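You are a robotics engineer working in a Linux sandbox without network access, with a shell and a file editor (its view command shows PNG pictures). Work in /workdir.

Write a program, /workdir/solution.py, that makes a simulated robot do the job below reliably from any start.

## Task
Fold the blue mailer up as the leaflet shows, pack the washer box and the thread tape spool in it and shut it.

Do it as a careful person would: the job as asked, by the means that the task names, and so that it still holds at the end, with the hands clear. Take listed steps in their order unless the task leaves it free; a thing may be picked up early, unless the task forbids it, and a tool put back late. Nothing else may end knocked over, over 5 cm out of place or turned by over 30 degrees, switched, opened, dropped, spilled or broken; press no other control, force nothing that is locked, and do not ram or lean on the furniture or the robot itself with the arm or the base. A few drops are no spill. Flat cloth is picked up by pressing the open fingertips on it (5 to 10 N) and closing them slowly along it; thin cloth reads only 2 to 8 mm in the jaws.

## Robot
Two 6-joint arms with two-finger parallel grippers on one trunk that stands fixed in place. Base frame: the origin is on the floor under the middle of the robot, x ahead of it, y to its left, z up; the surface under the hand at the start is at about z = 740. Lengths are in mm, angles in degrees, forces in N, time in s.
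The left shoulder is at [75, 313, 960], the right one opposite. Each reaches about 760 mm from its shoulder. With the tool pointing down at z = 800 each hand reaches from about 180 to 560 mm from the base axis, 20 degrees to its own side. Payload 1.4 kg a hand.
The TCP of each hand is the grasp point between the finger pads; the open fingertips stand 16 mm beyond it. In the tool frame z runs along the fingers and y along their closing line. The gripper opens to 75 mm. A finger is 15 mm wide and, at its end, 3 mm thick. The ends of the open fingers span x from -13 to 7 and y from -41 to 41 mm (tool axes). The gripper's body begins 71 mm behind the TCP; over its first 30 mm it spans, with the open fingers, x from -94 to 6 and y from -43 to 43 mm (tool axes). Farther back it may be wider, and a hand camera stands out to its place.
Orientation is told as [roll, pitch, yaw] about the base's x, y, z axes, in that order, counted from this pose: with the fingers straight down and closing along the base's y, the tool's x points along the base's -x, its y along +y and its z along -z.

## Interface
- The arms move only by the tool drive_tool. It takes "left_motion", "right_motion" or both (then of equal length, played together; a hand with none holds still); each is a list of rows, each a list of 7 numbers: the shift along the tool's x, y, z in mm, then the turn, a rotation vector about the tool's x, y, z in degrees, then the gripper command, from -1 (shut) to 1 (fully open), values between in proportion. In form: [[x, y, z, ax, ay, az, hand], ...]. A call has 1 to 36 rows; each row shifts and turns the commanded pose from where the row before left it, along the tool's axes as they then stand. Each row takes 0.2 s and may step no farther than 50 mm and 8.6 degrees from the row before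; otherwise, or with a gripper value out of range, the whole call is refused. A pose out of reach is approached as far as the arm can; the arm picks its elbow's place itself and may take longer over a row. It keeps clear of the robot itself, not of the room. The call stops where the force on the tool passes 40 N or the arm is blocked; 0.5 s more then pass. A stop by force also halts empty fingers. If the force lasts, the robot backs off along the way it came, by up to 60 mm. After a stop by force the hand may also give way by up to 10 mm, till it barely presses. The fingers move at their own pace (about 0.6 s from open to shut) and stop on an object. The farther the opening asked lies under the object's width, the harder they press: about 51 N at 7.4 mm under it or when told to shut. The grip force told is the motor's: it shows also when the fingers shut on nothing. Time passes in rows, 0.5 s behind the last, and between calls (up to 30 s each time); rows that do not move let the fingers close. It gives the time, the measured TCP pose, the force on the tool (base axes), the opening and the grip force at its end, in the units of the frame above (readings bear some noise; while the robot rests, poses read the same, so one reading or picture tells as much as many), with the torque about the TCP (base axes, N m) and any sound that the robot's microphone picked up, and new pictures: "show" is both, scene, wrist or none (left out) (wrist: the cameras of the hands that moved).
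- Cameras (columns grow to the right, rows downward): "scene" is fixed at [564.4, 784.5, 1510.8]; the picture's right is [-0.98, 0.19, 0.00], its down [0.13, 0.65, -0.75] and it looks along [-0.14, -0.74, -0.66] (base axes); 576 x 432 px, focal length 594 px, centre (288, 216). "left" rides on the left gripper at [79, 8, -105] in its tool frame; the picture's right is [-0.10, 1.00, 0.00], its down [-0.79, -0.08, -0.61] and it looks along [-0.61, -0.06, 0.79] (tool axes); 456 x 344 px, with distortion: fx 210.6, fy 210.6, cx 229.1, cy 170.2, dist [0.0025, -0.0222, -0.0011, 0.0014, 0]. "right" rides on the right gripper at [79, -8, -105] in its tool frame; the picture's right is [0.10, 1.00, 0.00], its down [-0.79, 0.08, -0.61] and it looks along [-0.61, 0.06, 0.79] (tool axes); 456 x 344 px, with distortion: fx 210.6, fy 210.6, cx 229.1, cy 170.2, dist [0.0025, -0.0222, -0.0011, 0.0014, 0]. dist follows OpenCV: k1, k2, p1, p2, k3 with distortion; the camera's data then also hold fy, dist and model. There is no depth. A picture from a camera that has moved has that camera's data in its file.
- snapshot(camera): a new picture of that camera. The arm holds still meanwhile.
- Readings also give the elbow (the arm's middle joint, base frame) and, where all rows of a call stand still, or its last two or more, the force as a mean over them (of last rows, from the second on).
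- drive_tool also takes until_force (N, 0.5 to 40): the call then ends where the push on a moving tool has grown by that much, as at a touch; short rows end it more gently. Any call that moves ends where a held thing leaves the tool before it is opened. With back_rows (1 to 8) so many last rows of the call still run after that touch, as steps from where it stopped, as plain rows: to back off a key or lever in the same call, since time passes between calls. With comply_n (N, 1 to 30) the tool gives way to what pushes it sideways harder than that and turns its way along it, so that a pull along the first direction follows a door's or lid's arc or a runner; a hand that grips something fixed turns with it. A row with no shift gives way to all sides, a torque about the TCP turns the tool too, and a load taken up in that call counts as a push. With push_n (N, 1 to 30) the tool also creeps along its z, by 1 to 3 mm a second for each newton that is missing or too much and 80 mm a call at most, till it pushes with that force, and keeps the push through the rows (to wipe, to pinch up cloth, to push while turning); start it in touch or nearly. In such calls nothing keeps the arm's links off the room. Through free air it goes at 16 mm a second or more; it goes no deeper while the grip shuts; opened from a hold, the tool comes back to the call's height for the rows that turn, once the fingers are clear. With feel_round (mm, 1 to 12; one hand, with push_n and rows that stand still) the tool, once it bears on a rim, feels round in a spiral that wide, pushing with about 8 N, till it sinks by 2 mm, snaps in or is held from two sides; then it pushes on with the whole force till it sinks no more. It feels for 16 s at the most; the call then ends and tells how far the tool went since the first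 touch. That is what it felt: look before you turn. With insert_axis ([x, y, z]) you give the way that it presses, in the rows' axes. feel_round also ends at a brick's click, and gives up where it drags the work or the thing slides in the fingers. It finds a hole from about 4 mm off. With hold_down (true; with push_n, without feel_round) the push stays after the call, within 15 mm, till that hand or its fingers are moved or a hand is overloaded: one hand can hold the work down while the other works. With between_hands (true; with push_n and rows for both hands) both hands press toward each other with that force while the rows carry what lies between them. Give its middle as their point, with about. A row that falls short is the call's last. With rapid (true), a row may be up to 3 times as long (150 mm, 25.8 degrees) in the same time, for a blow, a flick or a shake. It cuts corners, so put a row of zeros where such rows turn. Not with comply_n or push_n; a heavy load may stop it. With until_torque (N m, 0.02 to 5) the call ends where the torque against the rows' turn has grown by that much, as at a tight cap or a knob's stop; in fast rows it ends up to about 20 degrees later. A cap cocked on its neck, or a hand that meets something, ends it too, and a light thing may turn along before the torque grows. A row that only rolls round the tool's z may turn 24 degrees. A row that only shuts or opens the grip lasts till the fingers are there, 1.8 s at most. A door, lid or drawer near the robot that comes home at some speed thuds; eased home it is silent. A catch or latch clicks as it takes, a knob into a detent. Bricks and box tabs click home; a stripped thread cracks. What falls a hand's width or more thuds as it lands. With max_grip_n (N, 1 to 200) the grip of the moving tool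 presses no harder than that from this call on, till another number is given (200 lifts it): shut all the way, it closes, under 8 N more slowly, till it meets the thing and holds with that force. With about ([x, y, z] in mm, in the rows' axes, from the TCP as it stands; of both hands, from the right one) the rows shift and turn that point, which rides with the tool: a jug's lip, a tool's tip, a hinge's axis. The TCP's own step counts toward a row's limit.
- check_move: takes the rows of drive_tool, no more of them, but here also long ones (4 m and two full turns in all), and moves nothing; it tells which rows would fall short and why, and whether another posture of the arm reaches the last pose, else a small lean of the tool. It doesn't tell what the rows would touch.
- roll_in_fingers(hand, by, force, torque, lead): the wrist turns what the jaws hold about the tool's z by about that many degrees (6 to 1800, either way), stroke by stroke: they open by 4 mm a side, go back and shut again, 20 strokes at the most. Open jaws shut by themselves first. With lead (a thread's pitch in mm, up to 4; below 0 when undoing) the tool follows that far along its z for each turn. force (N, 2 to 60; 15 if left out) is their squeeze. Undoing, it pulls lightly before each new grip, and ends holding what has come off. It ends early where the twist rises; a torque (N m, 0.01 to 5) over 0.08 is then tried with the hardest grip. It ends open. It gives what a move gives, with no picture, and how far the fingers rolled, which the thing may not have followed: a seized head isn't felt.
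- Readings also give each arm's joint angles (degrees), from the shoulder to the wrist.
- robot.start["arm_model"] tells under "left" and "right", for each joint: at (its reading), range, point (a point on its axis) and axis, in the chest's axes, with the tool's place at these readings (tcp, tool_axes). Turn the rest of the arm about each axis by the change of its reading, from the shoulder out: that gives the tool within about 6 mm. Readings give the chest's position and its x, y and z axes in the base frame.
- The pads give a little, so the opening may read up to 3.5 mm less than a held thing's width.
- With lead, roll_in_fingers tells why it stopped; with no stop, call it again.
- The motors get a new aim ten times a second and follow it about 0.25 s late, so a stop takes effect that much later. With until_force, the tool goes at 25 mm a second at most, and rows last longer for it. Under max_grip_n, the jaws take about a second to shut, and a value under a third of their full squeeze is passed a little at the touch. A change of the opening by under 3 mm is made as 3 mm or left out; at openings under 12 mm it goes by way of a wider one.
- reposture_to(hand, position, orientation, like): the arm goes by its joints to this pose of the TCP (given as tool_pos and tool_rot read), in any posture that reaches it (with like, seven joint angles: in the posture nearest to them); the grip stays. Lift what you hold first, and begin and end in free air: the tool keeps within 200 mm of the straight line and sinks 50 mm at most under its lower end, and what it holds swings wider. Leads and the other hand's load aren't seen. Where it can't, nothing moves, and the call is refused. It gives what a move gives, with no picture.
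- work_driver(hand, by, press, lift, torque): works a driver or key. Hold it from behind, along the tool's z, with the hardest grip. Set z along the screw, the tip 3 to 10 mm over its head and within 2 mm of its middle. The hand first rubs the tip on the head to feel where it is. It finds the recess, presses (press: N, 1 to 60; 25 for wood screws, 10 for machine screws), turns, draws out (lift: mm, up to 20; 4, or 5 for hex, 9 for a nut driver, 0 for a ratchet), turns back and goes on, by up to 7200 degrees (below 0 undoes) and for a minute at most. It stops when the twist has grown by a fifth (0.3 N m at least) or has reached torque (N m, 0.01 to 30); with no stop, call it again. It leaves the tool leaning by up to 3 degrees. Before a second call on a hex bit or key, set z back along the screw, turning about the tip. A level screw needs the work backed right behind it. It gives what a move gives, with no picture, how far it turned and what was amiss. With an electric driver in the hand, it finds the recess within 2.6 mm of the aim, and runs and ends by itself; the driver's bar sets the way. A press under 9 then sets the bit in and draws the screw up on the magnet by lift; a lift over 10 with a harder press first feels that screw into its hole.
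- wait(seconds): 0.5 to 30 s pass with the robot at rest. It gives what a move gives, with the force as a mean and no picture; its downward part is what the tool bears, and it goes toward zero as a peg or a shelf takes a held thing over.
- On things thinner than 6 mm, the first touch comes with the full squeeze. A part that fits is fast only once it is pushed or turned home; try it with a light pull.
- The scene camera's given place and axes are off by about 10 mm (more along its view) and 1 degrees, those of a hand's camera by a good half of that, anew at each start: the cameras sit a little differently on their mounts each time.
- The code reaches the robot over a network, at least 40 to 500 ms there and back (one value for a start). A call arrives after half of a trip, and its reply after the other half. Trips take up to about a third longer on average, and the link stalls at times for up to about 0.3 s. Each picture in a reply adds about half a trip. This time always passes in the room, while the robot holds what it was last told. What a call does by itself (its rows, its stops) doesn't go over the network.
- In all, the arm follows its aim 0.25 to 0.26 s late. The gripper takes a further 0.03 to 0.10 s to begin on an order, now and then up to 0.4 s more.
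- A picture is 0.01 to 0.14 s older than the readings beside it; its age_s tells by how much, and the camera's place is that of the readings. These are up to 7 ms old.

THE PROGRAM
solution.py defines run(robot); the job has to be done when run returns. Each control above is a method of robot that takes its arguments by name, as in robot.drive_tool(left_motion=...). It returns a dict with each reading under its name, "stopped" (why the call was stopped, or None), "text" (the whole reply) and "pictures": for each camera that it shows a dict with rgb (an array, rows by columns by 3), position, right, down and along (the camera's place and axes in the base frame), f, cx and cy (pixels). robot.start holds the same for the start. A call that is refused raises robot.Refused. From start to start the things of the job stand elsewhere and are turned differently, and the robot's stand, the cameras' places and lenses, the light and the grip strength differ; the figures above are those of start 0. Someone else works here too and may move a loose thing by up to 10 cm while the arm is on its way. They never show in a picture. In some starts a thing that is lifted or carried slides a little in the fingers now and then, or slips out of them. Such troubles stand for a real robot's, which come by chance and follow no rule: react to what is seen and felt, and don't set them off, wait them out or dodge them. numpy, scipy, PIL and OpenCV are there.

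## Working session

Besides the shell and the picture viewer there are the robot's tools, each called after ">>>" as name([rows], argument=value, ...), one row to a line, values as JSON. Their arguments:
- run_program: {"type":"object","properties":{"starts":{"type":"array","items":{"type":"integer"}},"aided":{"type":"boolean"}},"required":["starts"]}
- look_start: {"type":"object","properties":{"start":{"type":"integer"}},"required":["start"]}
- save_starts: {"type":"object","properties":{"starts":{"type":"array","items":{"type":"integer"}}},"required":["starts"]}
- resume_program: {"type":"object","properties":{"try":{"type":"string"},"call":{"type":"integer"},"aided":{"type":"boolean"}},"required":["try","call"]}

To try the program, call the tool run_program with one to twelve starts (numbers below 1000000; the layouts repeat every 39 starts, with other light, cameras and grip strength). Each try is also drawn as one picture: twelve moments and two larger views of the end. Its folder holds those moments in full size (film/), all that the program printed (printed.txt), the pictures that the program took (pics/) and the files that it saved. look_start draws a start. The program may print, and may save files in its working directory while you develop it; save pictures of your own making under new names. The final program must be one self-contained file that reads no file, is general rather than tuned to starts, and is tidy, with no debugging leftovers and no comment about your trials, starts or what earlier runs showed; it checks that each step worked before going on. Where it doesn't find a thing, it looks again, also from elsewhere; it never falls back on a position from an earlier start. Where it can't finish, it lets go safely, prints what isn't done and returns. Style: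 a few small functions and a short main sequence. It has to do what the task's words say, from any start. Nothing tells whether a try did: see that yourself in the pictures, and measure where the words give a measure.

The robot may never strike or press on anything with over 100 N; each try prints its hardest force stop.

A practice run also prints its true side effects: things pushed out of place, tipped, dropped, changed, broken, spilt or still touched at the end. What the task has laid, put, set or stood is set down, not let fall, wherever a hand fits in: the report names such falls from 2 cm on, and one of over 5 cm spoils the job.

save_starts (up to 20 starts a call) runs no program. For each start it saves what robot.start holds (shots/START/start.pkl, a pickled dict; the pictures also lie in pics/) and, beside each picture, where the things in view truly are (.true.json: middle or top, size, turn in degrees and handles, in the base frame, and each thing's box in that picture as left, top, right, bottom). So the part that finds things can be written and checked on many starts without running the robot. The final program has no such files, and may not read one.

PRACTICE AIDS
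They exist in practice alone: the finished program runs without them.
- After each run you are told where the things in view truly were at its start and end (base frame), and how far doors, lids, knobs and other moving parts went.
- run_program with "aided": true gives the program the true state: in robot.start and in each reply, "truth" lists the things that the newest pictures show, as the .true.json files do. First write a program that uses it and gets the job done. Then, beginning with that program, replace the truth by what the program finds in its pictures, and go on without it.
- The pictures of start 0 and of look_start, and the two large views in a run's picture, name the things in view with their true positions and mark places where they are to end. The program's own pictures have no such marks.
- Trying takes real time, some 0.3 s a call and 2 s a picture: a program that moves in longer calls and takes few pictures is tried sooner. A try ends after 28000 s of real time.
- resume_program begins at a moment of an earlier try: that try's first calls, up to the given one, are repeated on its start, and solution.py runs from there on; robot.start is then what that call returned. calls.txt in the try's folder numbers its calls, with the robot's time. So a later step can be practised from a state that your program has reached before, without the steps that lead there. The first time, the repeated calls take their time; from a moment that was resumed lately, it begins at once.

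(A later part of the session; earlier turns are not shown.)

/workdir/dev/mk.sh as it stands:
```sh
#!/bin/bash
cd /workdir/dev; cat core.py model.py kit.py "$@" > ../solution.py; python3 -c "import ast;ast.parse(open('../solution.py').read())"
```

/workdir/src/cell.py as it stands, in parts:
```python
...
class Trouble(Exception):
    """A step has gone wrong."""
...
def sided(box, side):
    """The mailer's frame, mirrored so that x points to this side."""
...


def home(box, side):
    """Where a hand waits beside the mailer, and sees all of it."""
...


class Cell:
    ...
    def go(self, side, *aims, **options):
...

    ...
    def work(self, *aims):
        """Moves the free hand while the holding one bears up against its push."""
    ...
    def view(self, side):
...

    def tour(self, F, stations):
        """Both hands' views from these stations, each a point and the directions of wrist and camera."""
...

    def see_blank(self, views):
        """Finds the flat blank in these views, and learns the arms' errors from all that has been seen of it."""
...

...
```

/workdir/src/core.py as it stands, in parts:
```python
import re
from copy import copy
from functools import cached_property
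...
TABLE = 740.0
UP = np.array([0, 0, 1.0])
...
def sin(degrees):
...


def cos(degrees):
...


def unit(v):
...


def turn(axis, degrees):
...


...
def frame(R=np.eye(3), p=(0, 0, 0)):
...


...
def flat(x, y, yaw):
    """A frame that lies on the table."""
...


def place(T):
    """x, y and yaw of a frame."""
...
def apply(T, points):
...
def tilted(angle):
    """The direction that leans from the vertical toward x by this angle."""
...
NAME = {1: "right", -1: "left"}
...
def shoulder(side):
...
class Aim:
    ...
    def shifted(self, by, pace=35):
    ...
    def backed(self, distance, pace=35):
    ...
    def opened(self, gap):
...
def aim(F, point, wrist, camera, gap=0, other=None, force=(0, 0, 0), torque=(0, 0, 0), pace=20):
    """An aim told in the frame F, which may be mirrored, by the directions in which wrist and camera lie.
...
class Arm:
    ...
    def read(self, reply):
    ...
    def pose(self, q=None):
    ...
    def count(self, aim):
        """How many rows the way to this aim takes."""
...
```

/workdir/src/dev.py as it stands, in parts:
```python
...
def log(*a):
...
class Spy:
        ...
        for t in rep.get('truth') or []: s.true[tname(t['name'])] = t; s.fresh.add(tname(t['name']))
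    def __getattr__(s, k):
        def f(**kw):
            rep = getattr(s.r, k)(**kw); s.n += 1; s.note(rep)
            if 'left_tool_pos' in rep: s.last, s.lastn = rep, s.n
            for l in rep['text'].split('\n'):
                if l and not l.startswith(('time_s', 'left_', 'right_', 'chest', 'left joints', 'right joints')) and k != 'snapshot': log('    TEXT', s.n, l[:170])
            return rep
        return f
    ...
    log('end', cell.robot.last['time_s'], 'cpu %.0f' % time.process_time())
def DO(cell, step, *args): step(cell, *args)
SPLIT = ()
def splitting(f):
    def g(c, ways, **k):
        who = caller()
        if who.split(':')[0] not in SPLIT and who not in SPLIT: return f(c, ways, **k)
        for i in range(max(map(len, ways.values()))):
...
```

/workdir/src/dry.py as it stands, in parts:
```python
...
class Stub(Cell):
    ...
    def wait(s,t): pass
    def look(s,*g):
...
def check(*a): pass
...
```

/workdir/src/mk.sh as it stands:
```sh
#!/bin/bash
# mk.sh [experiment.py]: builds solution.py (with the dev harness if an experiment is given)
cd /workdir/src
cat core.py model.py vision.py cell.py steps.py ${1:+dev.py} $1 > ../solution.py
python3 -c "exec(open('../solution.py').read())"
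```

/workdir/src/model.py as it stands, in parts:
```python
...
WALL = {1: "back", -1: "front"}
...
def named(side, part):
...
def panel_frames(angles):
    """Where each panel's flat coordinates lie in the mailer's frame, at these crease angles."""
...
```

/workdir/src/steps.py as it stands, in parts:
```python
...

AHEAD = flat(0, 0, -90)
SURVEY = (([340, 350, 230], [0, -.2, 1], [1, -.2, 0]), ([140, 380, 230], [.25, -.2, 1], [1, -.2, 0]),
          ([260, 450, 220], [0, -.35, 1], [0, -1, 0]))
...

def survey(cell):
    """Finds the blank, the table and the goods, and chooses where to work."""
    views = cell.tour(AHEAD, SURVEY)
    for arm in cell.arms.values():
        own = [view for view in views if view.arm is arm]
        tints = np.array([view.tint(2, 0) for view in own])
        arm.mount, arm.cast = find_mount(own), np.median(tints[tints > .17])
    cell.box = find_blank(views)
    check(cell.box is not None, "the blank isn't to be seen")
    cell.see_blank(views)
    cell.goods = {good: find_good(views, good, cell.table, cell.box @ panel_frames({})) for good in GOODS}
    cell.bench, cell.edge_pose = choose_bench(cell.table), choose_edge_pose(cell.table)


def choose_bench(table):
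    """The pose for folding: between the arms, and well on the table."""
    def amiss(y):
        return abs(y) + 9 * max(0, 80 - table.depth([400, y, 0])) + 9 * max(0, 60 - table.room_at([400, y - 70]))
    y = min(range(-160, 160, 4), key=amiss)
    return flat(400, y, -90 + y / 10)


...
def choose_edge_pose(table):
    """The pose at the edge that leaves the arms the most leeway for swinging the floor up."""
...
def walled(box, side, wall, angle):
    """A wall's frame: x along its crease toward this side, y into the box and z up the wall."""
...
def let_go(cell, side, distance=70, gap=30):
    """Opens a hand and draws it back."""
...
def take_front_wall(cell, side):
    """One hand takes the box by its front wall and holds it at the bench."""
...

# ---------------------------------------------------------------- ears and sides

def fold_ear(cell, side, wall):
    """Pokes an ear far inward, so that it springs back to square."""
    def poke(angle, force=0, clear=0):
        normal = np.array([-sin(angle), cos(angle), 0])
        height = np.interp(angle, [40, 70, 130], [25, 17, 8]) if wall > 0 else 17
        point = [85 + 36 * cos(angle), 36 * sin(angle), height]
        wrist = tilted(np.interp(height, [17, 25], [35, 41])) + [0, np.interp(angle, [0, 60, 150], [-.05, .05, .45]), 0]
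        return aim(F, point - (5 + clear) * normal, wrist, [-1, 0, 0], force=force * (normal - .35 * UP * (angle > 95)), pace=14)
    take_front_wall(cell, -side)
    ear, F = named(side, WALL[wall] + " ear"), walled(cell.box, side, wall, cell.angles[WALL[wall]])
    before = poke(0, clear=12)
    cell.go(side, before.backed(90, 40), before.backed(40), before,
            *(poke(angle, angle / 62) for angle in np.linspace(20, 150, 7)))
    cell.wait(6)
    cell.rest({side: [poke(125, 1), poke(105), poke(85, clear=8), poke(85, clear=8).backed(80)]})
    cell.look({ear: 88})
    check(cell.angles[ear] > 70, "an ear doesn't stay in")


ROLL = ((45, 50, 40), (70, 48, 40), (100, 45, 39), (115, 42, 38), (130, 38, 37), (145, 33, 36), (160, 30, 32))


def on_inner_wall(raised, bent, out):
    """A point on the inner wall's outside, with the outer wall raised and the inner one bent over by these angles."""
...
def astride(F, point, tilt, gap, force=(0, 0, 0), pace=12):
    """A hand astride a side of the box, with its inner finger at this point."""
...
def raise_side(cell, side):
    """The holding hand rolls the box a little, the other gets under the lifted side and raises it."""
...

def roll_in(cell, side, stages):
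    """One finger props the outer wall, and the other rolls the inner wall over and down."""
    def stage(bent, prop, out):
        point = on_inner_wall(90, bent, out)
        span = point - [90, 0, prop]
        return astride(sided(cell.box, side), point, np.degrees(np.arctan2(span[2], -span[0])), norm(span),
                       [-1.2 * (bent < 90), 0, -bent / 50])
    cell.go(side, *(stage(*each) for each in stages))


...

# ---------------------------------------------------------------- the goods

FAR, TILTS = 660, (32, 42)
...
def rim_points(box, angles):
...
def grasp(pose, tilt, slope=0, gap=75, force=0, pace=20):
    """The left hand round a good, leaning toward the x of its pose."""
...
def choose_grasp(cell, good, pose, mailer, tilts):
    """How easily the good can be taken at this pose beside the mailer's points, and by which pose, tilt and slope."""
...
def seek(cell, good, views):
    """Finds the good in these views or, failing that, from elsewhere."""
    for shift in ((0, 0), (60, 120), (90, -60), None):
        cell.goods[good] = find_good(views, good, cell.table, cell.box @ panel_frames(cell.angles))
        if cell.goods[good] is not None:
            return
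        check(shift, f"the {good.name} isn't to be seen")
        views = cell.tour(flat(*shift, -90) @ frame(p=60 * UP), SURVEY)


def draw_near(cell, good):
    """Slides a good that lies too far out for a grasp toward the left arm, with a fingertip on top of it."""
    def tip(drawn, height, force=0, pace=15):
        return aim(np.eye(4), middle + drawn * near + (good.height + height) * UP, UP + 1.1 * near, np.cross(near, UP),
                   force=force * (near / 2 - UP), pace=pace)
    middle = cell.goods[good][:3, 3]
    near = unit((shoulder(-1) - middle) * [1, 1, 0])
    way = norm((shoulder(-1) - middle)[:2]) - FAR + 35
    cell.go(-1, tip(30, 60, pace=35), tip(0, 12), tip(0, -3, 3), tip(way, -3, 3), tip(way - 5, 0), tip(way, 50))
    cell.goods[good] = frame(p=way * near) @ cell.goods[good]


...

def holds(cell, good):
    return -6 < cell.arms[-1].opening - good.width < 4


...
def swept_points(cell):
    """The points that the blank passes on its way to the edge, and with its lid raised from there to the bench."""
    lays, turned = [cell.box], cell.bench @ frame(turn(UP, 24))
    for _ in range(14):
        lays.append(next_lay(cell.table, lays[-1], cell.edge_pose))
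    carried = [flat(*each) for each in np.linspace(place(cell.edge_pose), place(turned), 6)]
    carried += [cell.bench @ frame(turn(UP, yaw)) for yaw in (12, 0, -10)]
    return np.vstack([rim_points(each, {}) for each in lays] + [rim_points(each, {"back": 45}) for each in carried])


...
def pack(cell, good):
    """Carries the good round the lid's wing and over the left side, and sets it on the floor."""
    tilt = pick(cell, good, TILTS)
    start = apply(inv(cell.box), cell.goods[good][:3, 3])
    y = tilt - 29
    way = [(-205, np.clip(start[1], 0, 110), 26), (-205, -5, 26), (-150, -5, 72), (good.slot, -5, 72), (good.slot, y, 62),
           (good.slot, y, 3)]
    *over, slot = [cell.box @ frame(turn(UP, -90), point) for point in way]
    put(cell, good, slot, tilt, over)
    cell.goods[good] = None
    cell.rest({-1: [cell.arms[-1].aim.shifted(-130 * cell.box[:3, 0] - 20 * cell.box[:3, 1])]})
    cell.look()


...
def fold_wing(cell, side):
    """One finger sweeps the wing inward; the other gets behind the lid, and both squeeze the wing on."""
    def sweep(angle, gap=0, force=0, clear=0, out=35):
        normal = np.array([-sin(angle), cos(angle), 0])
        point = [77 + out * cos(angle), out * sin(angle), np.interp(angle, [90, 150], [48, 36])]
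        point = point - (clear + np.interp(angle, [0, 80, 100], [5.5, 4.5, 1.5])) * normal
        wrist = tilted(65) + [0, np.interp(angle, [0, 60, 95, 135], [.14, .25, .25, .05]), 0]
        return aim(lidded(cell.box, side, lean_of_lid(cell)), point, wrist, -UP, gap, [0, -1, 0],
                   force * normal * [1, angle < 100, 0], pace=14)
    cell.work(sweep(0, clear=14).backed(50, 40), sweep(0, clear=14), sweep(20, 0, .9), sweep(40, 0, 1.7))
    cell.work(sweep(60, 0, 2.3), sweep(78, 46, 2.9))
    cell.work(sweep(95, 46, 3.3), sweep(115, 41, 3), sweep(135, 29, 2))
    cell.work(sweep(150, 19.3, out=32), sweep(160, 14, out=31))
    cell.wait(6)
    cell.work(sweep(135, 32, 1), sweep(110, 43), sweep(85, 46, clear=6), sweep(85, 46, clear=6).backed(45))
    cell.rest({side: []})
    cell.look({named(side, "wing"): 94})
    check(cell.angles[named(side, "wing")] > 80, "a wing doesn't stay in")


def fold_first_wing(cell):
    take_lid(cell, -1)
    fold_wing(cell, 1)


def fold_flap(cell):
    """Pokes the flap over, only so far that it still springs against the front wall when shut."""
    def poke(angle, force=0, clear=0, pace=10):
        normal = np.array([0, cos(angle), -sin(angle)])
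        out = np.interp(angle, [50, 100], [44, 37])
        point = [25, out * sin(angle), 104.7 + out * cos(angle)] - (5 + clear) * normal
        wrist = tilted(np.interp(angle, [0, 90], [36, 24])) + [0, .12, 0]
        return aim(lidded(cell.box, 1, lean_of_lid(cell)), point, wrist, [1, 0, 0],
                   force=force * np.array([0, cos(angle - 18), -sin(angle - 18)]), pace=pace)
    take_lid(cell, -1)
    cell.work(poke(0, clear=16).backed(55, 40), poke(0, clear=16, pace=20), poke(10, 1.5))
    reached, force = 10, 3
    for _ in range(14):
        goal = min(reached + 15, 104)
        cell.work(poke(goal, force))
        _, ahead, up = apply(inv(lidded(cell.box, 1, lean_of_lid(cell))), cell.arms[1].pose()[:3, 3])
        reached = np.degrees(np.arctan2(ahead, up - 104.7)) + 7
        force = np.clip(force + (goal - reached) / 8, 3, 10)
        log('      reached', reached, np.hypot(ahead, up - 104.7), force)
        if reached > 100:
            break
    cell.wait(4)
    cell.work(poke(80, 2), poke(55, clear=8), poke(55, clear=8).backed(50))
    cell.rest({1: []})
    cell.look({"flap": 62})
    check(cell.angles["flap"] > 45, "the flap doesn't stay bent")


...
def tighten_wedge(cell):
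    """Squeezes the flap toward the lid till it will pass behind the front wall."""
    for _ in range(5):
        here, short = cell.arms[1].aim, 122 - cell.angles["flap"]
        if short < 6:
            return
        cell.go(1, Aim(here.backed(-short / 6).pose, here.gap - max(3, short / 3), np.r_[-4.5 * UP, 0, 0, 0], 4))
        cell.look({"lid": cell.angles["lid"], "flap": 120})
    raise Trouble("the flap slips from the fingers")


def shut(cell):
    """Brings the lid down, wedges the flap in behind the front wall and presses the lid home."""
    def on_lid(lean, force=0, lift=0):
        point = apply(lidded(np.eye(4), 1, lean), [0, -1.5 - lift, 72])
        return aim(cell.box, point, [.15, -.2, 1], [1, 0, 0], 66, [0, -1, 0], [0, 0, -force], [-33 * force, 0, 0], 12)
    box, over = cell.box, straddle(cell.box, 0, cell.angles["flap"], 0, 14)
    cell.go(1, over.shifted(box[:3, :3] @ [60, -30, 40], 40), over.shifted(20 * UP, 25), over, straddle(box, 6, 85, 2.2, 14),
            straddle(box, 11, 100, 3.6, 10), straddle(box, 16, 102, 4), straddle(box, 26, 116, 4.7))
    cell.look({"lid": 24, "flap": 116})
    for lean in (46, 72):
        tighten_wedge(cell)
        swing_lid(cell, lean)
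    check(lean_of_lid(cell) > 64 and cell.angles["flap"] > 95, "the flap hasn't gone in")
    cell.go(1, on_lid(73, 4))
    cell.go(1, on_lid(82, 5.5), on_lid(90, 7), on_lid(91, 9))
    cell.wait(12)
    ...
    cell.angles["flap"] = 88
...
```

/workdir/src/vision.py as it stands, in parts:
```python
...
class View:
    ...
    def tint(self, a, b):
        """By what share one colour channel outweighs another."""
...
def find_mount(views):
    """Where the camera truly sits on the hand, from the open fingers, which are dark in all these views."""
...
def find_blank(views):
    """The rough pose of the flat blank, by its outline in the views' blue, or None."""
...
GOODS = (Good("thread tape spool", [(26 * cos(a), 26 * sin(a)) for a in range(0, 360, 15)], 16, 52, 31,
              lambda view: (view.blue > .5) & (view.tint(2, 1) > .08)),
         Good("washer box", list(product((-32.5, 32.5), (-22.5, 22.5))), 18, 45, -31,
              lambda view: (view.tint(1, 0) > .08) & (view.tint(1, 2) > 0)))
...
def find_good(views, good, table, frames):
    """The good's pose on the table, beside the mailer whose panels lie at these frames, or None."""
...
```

View /workdir/tmp/a.png

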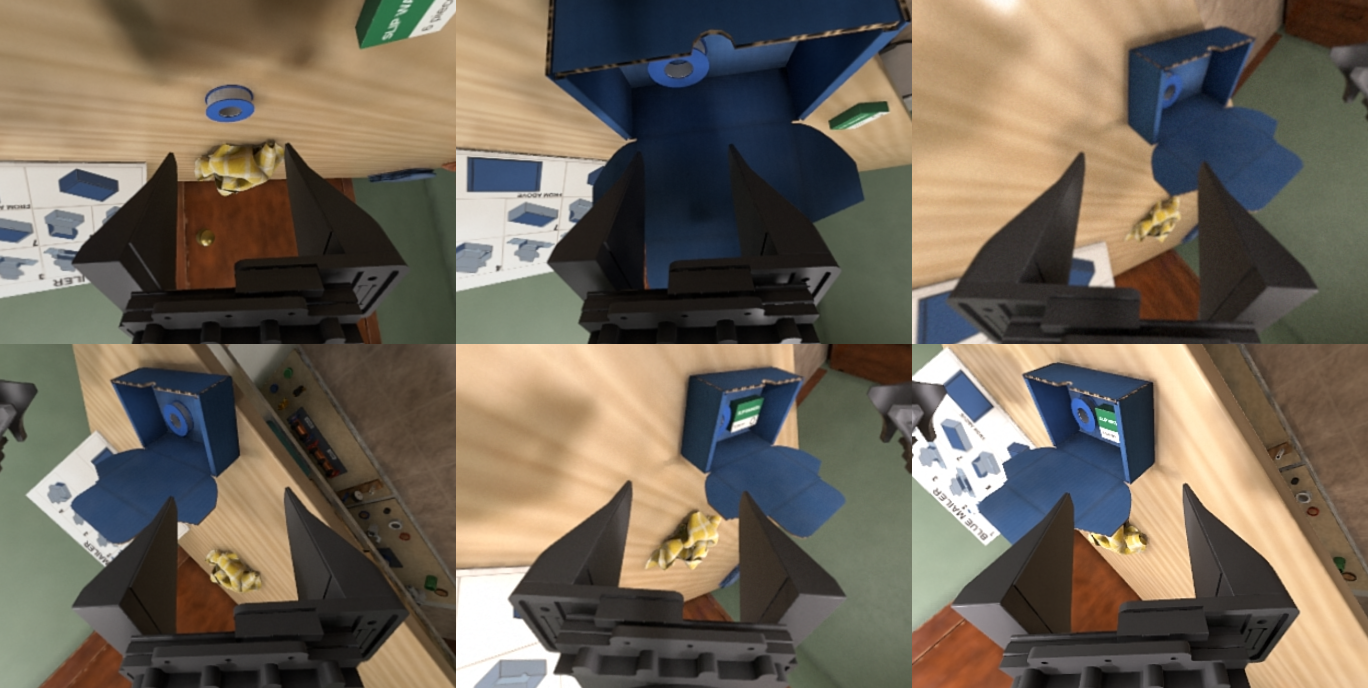

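```bash
cd /workdir/src; cp steps.py old/steps_0545.py; python3 - <<'E'
s=open('steps.py').read()
def rep(a,b,cnt=1):
    global s
    assert s.count(a)>=1,a
    s=s.replace(a,b)
def between(a,b,new):
    global s
    i=s.index(a); j=s.index(b,i); s=s[:i]+new+s[j:]
# ears
between('def fold_ear(','ROLL = ','''def fold_ear(cell, side, wall):
    """Pokes an ear far inward, so that it springs back to square. At first its wall comes along."""
    def poke(angle, force=0, clear=0):
        F = walled(cell.box, side, wall, np.interp(angle, [0, 20, 70, 110], [rest, 90, 90, rest]))
        normal = np.array([-sin(angle), cos(angle), 0])
        height = np.interp(angle, [40, 70, 130], [25, 17, 8]) if wall > 0 else 17
        lean = np.interp(angle, [0, 60, 150], [-.05, .05, .45])
        return aim(F, [85 + 36 * cos(angle), 36 * sin(angle), height] - (5 + clear) * normal,
                   tilted(np.interp(height, [17, 25], [35, 41])) + [0, lean, 0], [-1, 0, 0],
                   force=force * (normal - .35 * UP * (angle > 95)), pace=14)
    take_front_wall(cell, -side)
    ear, rest = named(side, WALL[wall] + " ear"), cell.angles[WALL[wall]]
    before, after = poke(0, clear=12), poke(85, clear=8)
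    cell.go(side, before.backed(70, 40), before.backed(35), before,
            *(poke(angle, np.interp(angle, [0, 20, 150], [0, 1.6, 2.4])) for angle in np.linspace(20, 150, 7)))
    cell.wait(6)
    cell.rest({side: [poke(125, 1), poke(105), after, after.backed(70)]})
    cell.look({ear: 88}, {ear: 20})
    check(cell.angles[ear] > 76, "an ear doesn't stay in")


''')
between('def roll_in(','# ---------------------------------------------------------------- the goods','''def rolling(box, side, bent, prop, out, raised=90, loose=0):
    """One finger props the outer wall so high up, and the other rolls the inner wall over and down."""
    point = on_inner_wall(raised, bent, out)
    span = point - ([88.2, 0, 0] + prop * tilted(90 - raised) + 2 * tilted(180 - raised))
    return astride(sided(box, side), point + loose / 2 * unit(span), np.degrees(np.arctan2(span[2], -span[0])),
                   norm(span) + loose, np.array([-1.2 * (bent < 90), 0, -bent / 50]) * (not loose))


def on_ears(box, side, height, gap, force=0, pace=20):
    """The fingers' sloping edges across both ears of a side: pressed down, these set front and back wall upright."""
    F = sided(box, side) @ frame(turn(UP, -12), [85, 2, 0])
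    return aim(F, [-23, 0, height], tilted(50), [-1, 0, 0], gap, force=[0, 0, -force], pace=pace)


def hold_upright(cell, side):
    box, gap = cell.box, np.interp(cell.angles["back"], [74, 88], [75, 52])
    cell.go(side, on_ears(box, side, 110, gap, pace=35).backed(30), on_ears(box, side, 80, gap),
            on_ears(box, side, 65, gap, 3, 10), on_ears(box, side, 60, 52, 8, 10))


def pinch_side(cell, side):
    """Pinches the inner wall to the outer one just over the floor, and pushes its tabs to their slots."""
    def pinch(gap, height, force=0):
        return astride(F, [86.7 - gap if gap else 83, 0, height], 0, gap, [0, force / 4, -force])
    F, arm = sided(cell.box, side), cell.arms[side]
    cell.go(side, pinch(30, 24, 1), pinch(36, 15, 1), pinch(38, 4, 3), max_grip_n=12)
    height = arm.pose()[2, 3] - TABLE + 6
    cell.go(side, *(pinch(gap, height) for gap in (38, 24, 12, 0, 0, 0)))
    for squeeze in (20, 30, 45):
        if arm.opening > 11:
            cell.go(side, pinch(0, height), pinch(0, height), max_grip_n=squeeze)
    cell.go(side, pinch(0, height, 14), max_grip_n=12)
    cell.wait(2)
    slack = pinch(0, height)
    cell.go(side, pinch(0, height, 4), slack.opened(18), slack.opened(18))
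    cell.go(side, slack.opened(60), slack.opened(60), slack.opened(60).shifted(75 * UP, 25), max_grip_n=200)
    cell.rest({side: []})


def press_side(cell, side):
    """Presses on top of a side, so that its tabs click home."""
    def top(height, force=0, pace=20):
        return aim(sided(cell.box, side), [80, 0, height], [0, -sin(14), cos(14)], [1, 0, 0],
                   force=[0, force / 8, -force], pace=pace)
    cell.go(side, top(100, pace=35), top(80), top(63, 2, 10), top(61, 24))
    cell.wait(1.5)
    cell.rest({side: [top(62, 2), top(100)]})


def fold_side(cell, side):
    """Raises the outer wall, and locks the inner wall over the ears while the other hand holds the box upright."""
    creases, clicks = [named(side, part) for part in ("outer", "top", "inner")], cell.clicks
    take_front_wall(cell, -side)
    if cell.angles[creases[0]] < 30:
        raise_side(cell, side)
        cell.go(side, *(rolling(cell.box, side, *each) for each in ROLL[:3]))
    else:
        around = rolling(cell.box, side, *ROLL[3], 54, 18)
        cell.go(side, around.backed(60, 40), around, *(rolling(cell.box, side, *ROLL[3], raised) for raised in (60, 75, 90)))
    let_go(cell, -side)
    hold_upright(cell, -side)
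    cell.go(side, *(rolling(cell.box, side, *each) for each in ROLL[3:]))
    cell.angles.update(zip(creases, (52, 48, 63)), front=84, back=84)
    pinch_side(cell, side)
    press_side(cell, side)
    cell.rest({-side: [on_ears(cell.box, -side, 64, 52), on_ears(cell.box, -side, 100, 52)]})
    if cell.clicks > clicks:
        cell.angles.update(dict.fromkeys(creases, 90), front=88, back=88)
    cell.look()
    check(cell.clicks > clicks and cell.angles[creases[0]] > 80, "the tabs haven't clicked home")


''')
between('def draw_near(','def holds(','''def within_reach(pose):
    """The pose, or one nearer to the left arm if it lies too far out for a grasp."""
    way = (shoulder(-1) - pose[:3, 3]) * [1, 1, 0]
    return frame(p=unit(way) * (norm(way) - FAR + 35)) @ pose if norm(way) > FAR else pose


def draw_near(cell, good):
    """Slides a good within reach, with a fingertip on top of it."""
    def tip(point, height, force=0, pace=15):
        return aim(np.eye(4), point + (good.height + height) * UP, UP + 1.1 * near, np.cross(near, UP),
                   force=force * (near / 2 - UP), pace=pace)
    start, cell.goods[good] = cell.goods[good][:3, 3], within_reach(cell.goods[good])
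    end = cell.goods[good][:3, 3]
    near = unit(end - start)
    cell.go(-1, tip(start + 30 * near, 60, pace=35), tip(start, 12), tip(start, -3, 3), tip(end, -3, 3),
            tip(end - 5 * near, 0), tip(end, 50))


def reach_round(cell, good, tilts):
    """Brings the open left hand round the good, with a look from above and one at the end. Gives the grasp."""
    arm, mailer = cell.arms[-1], rim_points(cell.box, cell.angles)
    for looks in range(10):
        if looks and within_reach(cell.goods[good]) is not cell.goods[good]:
            draw_near(cell, good)
        _, hold = choose_grasp(cell, good, within_reach(cell.goods[good]), mailer, tilts)
        near, over = grasp(*hold).backed(30), grasp(*hold).backed(100, 40)
        if looks and arm.opening > 70 and norm(over.pose[:3, 3] - arm.pose()[:3, 3]) < 20 * looks + 30:
            cell.go(-1, over, near, grasp(*hold, force=1, pace=10))
            seen = find_good([cell.view(-1)], good, cell.table, cell.box @ panel_frames(cell.angles))
            if seen is None or norm(seen[:3, 3] - hold[0][:3, 3]) < 12:
                return hold
            cell.go(-1, near, over)
        else:
            cell.go(-1, over.shifted(60 * UP, 40), over)
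        seek(cell, good, [cell.view(-1)])
    raise Trouble(f"the hand can't get round the {good.name}")


def pick(cell, good, tilts):
    """Takes the good with the left hand and lifts it a little. Gives the hand's tilt."""
    hold = reach_round(cell, good, tilts)
    cell.go(-1, grasp(*hold, gap=0, force=1), *[grasp(*hold, gap=0)] * 3, grasp(*hold[:2], gap=0).shifted(26 * UP, 15),
            max_grip_n=25)
    check(holds(cell, good), f"the {good.name} wasn't caught")
    return hold[1]


''')
rep('''    return np.vstack([rim_points(each, {}) for each in lays] + [rim_points(each, {"back": 45}) for each in carried])
''','''    hands = apply(cell.bench, list(product(range(-280, 281, 40), range(-100, 121, 44), [0])))
    return np.vstack([hands, *(rim_points(each, {}) for each in lays), *(rim_points(each, {"back": 45}) for each in carried)])
''')
rep('''"""The points that the blank passes on its way to the edge, and with its lid raised from there to the bench."""''','''"""The points that the blank passes on its way to the edge and on to the bench, and those where the hands work."""''')
rep('''    tilt = pick(cell, good, TILTS)
    start =''','''    back_to_bench(cell)
    tilt = pick(cell, good, TILTS)
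    start =''')
rep('''# ---------------------------------------------------------------- ears and sides
''','''def back_to_bench(cell):
    """Slides the box back if it has wandered from the bench."""
    off = place(inv(cell.bench) @ cell.box)
    if norm(off[:2]) > 25 or abs(off[2]) > 8:
        take_front_wall(cell, -1)
        let_go(cell, -1)
        cell.look()


# ---------------------------------------------------------------- ears and sides
''')
rep('''def fold_first_wing(cell):
''','''def fold_first_wing(cell):
    back_to_bench(cell)
''')
rep('''cell.angles[named(side, "wing")] > 80''','''cell.angles[named(side, "wing")] > 86''')
rep('''cell.look({named(side, "wing"): 94})''','''cell.look({named(side, "wing"): 92}, {named(side, "wing"): 30})''')
rep("        log('      reached', reached, np.hypot(ahead, up - 104.7), force)\n","")
rep("122 - cell.angles","125 - cell.angles"); rep('"flap": 120})','"flap": 116})'); rep('{"lid": 24, "flap": 116}','{"lid": 24, "flap": 110}')
between('def survey(','def choose_bench(','''def survey(cell):
    """Finds the blank, the table and the goods, and chooses where to work."""
    views = []
    for stand in STANDS:
        views += cell.tour(stand, SURVEY)
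        for arm in cell.arms.values():
            own = [view for view in views if view.arm is arm]
            tints = np.array([view.tint(2, 0) for view in own])
            arm.mount, arm.cast = find_mount(own), np.median([arm.cast, *tints[tints > .17]])
        if (blank := find_blank(views)) is not None:
            break
    check(blank is not None, "the blank isn't to be seen")
    cell.box = blank
    cell.see_blank(views)
    cell.goods = {good: find_good(views, good, cell.table, cell.box @ panel_frames({})) for good in GOODS}
    cell.bench, cell.edge_pose = choose_bench(cell.table), choose_edge_pose(cell.table)


''')
rep("AHEAD = flat(0, 0, -90)\n","STANDS = [frame(p=shift) @ flat(0, 0, -90) for shift in ((0, 0, 0), (60, 120, 60), (90, -60, 60))]\n")
between("    for shift in ((0, 0), (60, 120)","\n\ndef within_reach",'''    for stand in (*STANDS, None):
        cell.goods[good] = find_good(views, good, cell.table, cell.box @ panel_frames(cell.angles))
        if cell.goods[good] is not None:
            return
        check(stand is not None, f"the {good.name} isn't to be seen")
        views = cell.tour(frame(p=50 * UP) @ stand, SURVEY)
''')
s+='''

# ---------------------------------------------------------------- the job

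def get_clear(cell):
    """Lets go of everything, a good only on the ground, and takes both hands back."""
    cell.hold(None)
    for side, arm in cell.arms.items():
        here = arm.aim.opened(arm.aim.gap)
        if here.gap == 0 and arm.opening > 35:
            here = here.shifted((TABLE + 14 - here.pose[2, 3]) * UP, 10)
        slack = here.opened(min(arm.opening + 24, 75))
        way = [here, slack, slack, slack.backed(60, 20), slack.backed(60).shifted(50 * UP)]
        if cell.bench is not None and norm(here.pose - home(cell.bench, side).pose) > 1:
            cell.go(side, *way, max_grip_n=200)
            cell.rest({side: []})


def attempt(cell, step, *args):
    """Tries a step up to four times, with a new look after each mishap. Gives what went wrong at last, or None."""
    for tries in range(4):
        try:
            if tries and cell.bench is not None:
                cell.look()
            step(cell, *args)
            return None
        except (Trouble, cell.robot.Refused) as trouble:
            mishap = trouble
        with suppress(Trouble, cell.robot.Refused):
            get_clear(cell)
    return mishap
'''
open('steps.py','w').write(s)
s=open('core.py').read(); s=s.replace("from copy import copy","from contextlib import suppress\nfrom copy import copy"); open('core.py','w').write(s)
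s=open('dev.py').read()
rep("""    def __getattr__(s, k):
""","""    def __getattr__(s, k):
        if k == 'Refused': return s.r.Refused
""")
rep("def DO(cell, step, *args): step(cell, *args)","""def DO(cell, step, *args):
    def logged(cell, *a):
        try: step(cell, *a)
        except Exception as e: log('TROUBLE', step.__name__, e); print('TROUBLE', step.__name__, e); raise
    m = attempt(cell, logged, *args)
    if m: raise m""")
open('dev.py','w').write(s)
E
cat > t9.py <<'E'
exec(open('dry.py').read())
for y in (0,-76):
    for side in (1,-1):
      for wall in (1,-1):
        print('ear',y,side,wall); A=dict(front=86,back=74); c=Stub(y,A); c.holder=-side; fold_ear(c,side,wall); sweep(c,A,skip=[WALL[wall]+' ear'],near=14)
    for side in (1,-1):
        print('hold',y,side); A=dict(front=82,back=74,**{named(s,w+' ear'):88 for s in NAME for w in ('front','back')}); c=Stub(y,A); hold_upright(c,side); sweep(c,A,skip=['ear'],near=20)
        A.update(front=90,back=90); c.go(-side, *(rolling(c.box, -side, *each) for each in ROLL[3:])); pinch_side(c,-side); press_side(c,-side); c.go(side,c.arms[side].aim); sweep(c,A,skip=['ear','floor','outer'],near=8,tip=-1)
        print('sprung'); A.update(front=88,back=84,**{named(side,k):v for k,v in zip(('outer','top','inner'),(52,48,63))}); c=Stub(y,A); around = rolling(c.box, side, *ROLL[3], 54, 18); c.go(side, around.backed(60, 40), around); sweep(c,A,near=20,tip=8)
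E
python3 t9.py 2>&1 | cut -c1-150
```

```text
ear 0 1 1
   fold_ear:278 r [121.  77.  21.]  palm:table=10
ear 0 1 -1
   fold_ear:278 r [ 56. -33.  20.]  hous:Rw=10
ear 0 -1 1
   fold_ear:278 l [-121.   77.   21.]  palm:table=10
ear 0 -1 -1
   fold_ear:278 l [-56. -33.  20.]  hous:Lw=10
hold 0 1
   hold_upright:330 r [ 85.   2. 129.] [  9.  20. 131.   5.  44. 121.] lee -3 
   hold_upright:330 r [63.  7. 80.] [ 13.  31. 132. -10.  46. 126.] lee -8 
   hold_upright:330 r [63.  7. 65.] [ 13.  34. 132. -13.  46. 126.] lee -8 
   hold_upright:330 r [63.  7. 60.] [ 13.  36. 132. -14.  46. 126.] lee -8 
   press_side:358 l [-80.   0.  80.]  OTHER=58
   press_side:358 l [-80.   0.  63.]  OTHER=48
   press_side:358 l [-80.   0.  61.]  OTHER=46
   press_side:360 l [-80.   0.  62.]  OTHER=47
   press_side:360 l [-80.   0. 100.]  OTHER=55
   <module>:8 r [63.  7. 60.] [ 13.  36. 132. -14.  46. 126.] lee -8 
sprung
   <module>:9 r [99.  0. 48.]  tip:Ri=0
hold 0 -1
   hold_upright:330 l [-85.   2. 129.] [  9.  20. 131.   5.  44. 121.] lee -3 
   hold_upright:330 l [-63.   7.  80.] [ 13.  31. 132. -10.  46. 126.] lee -8 
   hold_upright:330 l [-63.   7.  65.] [ 13.  34. 132. -13.  46. 126.] lee -8 
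   hold_upright:330 l [-63.   7.  60.] [ 13.  36. 132. -14.  46. 126.] lee -8 
   press_side:358 r [80.  0. 80.]  OTHER=58
   press_side:358 r [80.  0. 63.]  OTHER=48
   press_side:358 r [80.  0. 61.]  OTHER=46
   press_side:360 r [80.  0. 62.]  OTHER=47
   press_side:360 r [ 80.   0. 100.]  OTHER=55
   <module>:8 l [-63.   7.  60.] [ 13.  36. 132. -14.  46. 126.] lee -8 
sprung
   <module>:9 l [-99.   0.  48.]  tip:Li=0
ear -76 1 1
   fold_ear:278 r [121.  77.  21.]  palm:table=10
ear -76 1 -1
ear -76 -1 1
   fold_ear:278 l [-167.   95.   71.] [ 9. 87. 14. 98. 49. 91.] lee -10 
   fold_ear:278 l [-144.   86.   46.] [11. 83. 28. 86. 48. 94.] lee 2 
   fold_ear:278 l [-121.   77.   21.]  palm:table=10
   fold_ear:278 l [-67.  26.  18.] [ 25.  48. 101.  13.  61. 110.] lee 8 
   fold_ear:278 l [-56.  35.  15.] [ 27.  48. 103.   6.  65. 111.] lee 7 
ear -76 -1 -1
   fold_ear:278 l [-67. -24.  21.] [ 25.  55.  87.  46.  53. 110.] lee 8 
   fold_ear:278 l [-56. -33.  20.] [ 26.  58.  82.  53.  52. 112.] lee 6 hous:Lw=7
   fold_ear:281 l [-68. -23.  21.] [ 25.  54.  88.  45.  53. 110.] lee 8 hous:Lw=11
hold -76 1
   hold_upright:330 r [ 85.   2. 129.] [ -4.  15. 138.   9.  42. 114.] lee 4 
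   hold_upright:330 r [63.  7. 80.] [  1.  27. 140.  -9.  44. 120.] lee -2 
   hold_upright:330 r [63.  7. 65.] [  1.  30. 140. -13.  44. 120.] lee -2 
   hold_upright:330 r [63.  7. 60.] [  1.  31. 140. -14.  44. 120.] lee -2 
   press_side:358 l [-80.   0.  63.]  OTHER=51
   press_side:358 l [-80.   0.  61.]  OTHER=50
   press_side:360 l [-80.   0.  62.]  OTHER=50
   press_side:360 l [-80.   0. 100.]  OTHER=57
   <module>:8 r [63.  7. 60.] [  1.  31. 140. -14.  44. 120.] lee -2 
sprung
   <module>:9 r [134. -32.  85.] [ -6.   4. 159. -26.  55.  29.] lee -4 
   <module>:9 r [99.  0. 48.]  tip:Ri=0
hold -76 -1
   hold_upright:330 l [-85.   2. 129.] [ 20.  29. 119.   7.  46. 125.] lee -7 
   hold_upright:330 l [-63.   7.  80.] [ 23.  38. 118.  -5.  47. 129.] lee -11 
   hold_upright:330 l [-63.   7.  65.] [ 23.  41. 118.  -8.  47. 129.] lee -11 
   hold_upright:330 l [-63.   7.  60.] [ 23.  42. 118.  -9.  47. 129.] lee -11 
   press_side:358 r [80.  0. 63.]  OTHER=49
   press_side:358 r [80.  0. 61.]  OTHER=47
   press_side:360 r [80.  0. 62.]  OTHER=48
   press_side:360 r [ 80.   0. 100.]  OTHER=57
   <module>:8 l [-63.   7.  60.] [ 23.  42. 118.  -9.  47. 129.] lee -11 
sprung
   <module>:9 l [-99.   0.  48.]  tip:Li=0
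```

```bash
cd /workdir/src; cat > t8.py <<'E'
exec(open('dry.py').read())
for tu,ti in ((-6,50),(0,50),(5,50),(10,50),(0,56)):
  def on_ears(box, side, height, gap, force=0, pace=20):
    F = sided(box, side) @ frame(turn(UP, tu), [85, 2, 0])
    return aim(F, [-23, 0, height], tilted(ti), [-1, 0, 0], gap, force=[0, 0, -force], pace=pace)
  for y,side in ((0,1),(-76,-1),(-76,1)):
    print('hold',tu,ti,y,side); A=dict(front=82,back=74,**{named(s,w+' ear'):88 for s in NAME for w in ('front','back')}); c=Stub(y,A); hold_upright(c,side); c.out=c.out[::3]; sweep(c,A,skip=['ear'],near=25,lee=20,n=6)
    A['back']=90; c.go(side,c.arms[side].aim); sweep(c,A,skip=['ear'],near=25,lee=-20)
E
python3 t8.py | cut -c1-150
```

```text
hold -6 50 0 1
   hold_upright:330 r [ 85.   2. 129.] [  8.  24. 124.  15.  42. 112.] lee 6 
   hold_upright:330 r [62.  4. 60.] [ 12.  37. 126.  -4.  43. 117.] lee 1 
   <module>:8 r [62.  4. 60.]  fing:Rw=3 palm:Rw=12
hold -6 50 -76 -1
   hold_upright:330 l [-85.   2. 129.] [ 19.  32. 112.  17.  43. 116.] lee 2 
   hold_upright:330 l [-62.   4.  60.] [ 22.  44. 112.   1.  44. 121.] lee -3 
   <module>:8 l [-62.   4.  60.]  fing:Lw=5 palm:Lw=15
hold -6 50 -76 1
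   hold_upright:330 r [ 85.   2. 129.] [ -5.  19. 132.  19.  41. 104.] lee 14 
   hold_upright:330 r [62.  4. 60.] [ -0.  33. 134.  -3.  42. 110.] lee 8 
   <module>:8 r [62.  4. 60.]  fing:Rw=3 palm:Rw=12
hold 0 50 0 1
   hold_upright:330 r [ 85.   2. 129.] [  8.  28. 117.  26.  41. 102.] lee 16 
   hold_upright:330 r [62.  2. 60.] [ 12.  40. 119.   7.  41. 108.] lee 10 
   <module>:8 r [62.  2. 60.]  fing:Rw=0 palm:Rw=7
hold 0 50 -76 -1
   hold_upright:330 l [-85.   2. 129.] [ 18.  36. 104.  28.  41. 107.] lee 11 
   hold_upright:330 l [-62.   2.  60.] [ 22.  46. 105.  12.  42. 111.] lee 7 
   <module>:8 l [-62.   2.  60.]  fing:Lw=0 palm:Lw=7
hold 0 50 -76 1
   hold_upright:330 r [62.  2. 60.] [ -1.  36. 128.   8.  40. 101.] lee 17 
   <module>:8 r [62.  2. 60.]  fing:Rw=0 palm:Rw=7
hold 5 50 0 1
   hold_upright:330 r [62. -0. 60.] [ 11.  42. 114.  17.  40. 100.] lee 18 
   <module>:8 r [62. -0. 60.]  fing:Rw=0 palm:Rw=4
hold 5 50 -76 -1
   hold_upright:330 l [-85.   2. 129.] [18. 40. 96. 37. 40. 99.] lee 19 
   hold_upright:330 l [-62.  -0.  60.] [ 21.  49.  99.  22.  41. 103.] lee 15 
   <module>:8 l [-62.  -0.  60.]  fing:Lw=0 palm:Lw=4
hold 5 50 -76 1
   <module>:8 r [62. -0. 60.]  fing:Rw=0 palm:Rw=4
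hold 10 50 0 1
   <module>:8 r [62. -2. 60.]  fing:lid=12 fing:Rw=0 palm:Rw=0
hold 10 50 -76 -1
   <module>:8 l [-62.  -2.  60.]  fing:lid=12 fing:Lw=0 palm:Lw=0
hold 10 50 -76 1
   <module>:8 r [62. -2. 60.]  fing:lid=12 fing:Rw=0 palm:Rw=0
hold 0 56 0 1
   hold_upright:330 r [ 87.   2. 127.] [  6.  31. 118.  21.  34. 101.] lee 17 
   hold_upright:330 r [62.  2. 60.] [ 10.  43. 120.   2.  35. 108.] lee 10 
   <module>:8 r [62.  2. 60.]  fing:Rw=0 palm:Rw=9
hold 0 56 -76 -1
   hold_upright:330 l [-87.   2. 127.] [ 17.  38. 106.  22.  35. 107.] lee 11 
   hold_upright:330 l [-62.   2.  60.] [ 21.  49. 106.   6.  36. 112.] lee 6 
   <module>:8 l [-62.   2.  60.]  fing:Lw=0 palm:Lw=9
hold 0 56 -76 1
   hold_upright:330 r [62.  2. 60.] [ -2.  39. 128.   5.  34. 100.] lee 18 
   <module>:8 r [62.  2. 60.]  fing:Rw=0 palm:Rw=9
```

```bash
cd /workdir/src; python3 - <<'E'
s=open('steps.py').read()
def rep(a,b):
    global s
    assert s.count(a)>=1,a
    s=s.replace(a,b)
rep("frame(turn(UP, -12), [85, 2, 0])","frame(turn(UP, -4), [85, 0, 0])")
rep("[74, 88], [75, 52])","[76, 88], [74, 48])"); rep("on_ears(box, side, 60, 52, 8, 10)","on_ears(box, side, 60, 48, 8, 10)")
rep("on_ears(cell.box, -side, 64, 52), on_ears(cell.box, -side, 100, 52)","on_ears(cell.box, -side, 64, 48), on_ears(cell.box, -side, 90, 48).backed(30)")
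rep("[80, 0, height], [0, -sin(14), cos(14)], [1, 0, 0],","[81, 0, height], [.15, -.25, 1], [1, 0, 0],")
open('steps.py','w').write(s)
E
sed -i "s/^PEEK=.*/PEEK=('put','pinch_side','hold_upright')/" x1.py; python3 t9.py 2>&1 | grep -v fold_ear | cut -c1-150 | head -30; ./mk.sh x1.py
```

```text
ear 0 1 1
ear 0 1 -1
ear 0 -1 1
ear 0 -1 -1
hold 0 1
   hold_upright:330 r [62.  2. 80.] [ 12.  34. 124.   4.  43. 114.] lee 4 
   hold_upright:330 r [62.  2. 65.] [ 12.  37. 124.   1.  43. 114.] lee 4 
   hold_upright:330 r [62.  2. 60.] [ 12.  38. 124.  -0.  43. 114.] lee 4 
   <module>:8 r [62.  2. 60.] [ 12.  38. 124.  -0.  43. 114.] lee 4 
sprung
   <module>:9 r [99.  0. 48.]  tip:Ri=0
hold 0 -1
   hold_upright:330 l [-62.   2.  80.] [ 12.  34. 124.   4.  43. 114.] lee 4 
   hold_upright:330 l [-62.   2.  65.] [ 12.  37. 124.   1.  43. 114.] lee 4 
   hold_upright:330 l [-62.   2.  60.] [ 12.  38. 124.  -0.  43. 114.] lee 4 
   <module>:8 l [-62.   2.  60.] [ 12.  38. 124.  -0.  43. 114.] lee 4 
sprung
   <module>:9 l [-99.   0.  48.]  tip:Li=0
ear -76 1 1
ear -76 1 -1
ear -76 -1 1
ear -76 -1 -1
hold -76 1
sprung
   <module>:9 r [134. -32.  85.] [ -6.   4. 159. -26.  55.  29.] lee -4 
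   <module>:9 r [99.  0. 48.]  tip:Ri=0
hold -76 -1
   hold_upright:330 l [-85.   0. 129.] [ 19.  33. 110.  20.  42. 113.] lee 5 
   hold_upright:330 l [-62.   2.  80.] [ 22.  41. 110.   8.  43. 118.] lee 0 
   hold_upright:330 l [-62.   2.  65.] [ 22.  43. 111.   5.  43. 118.] lee 0 
```

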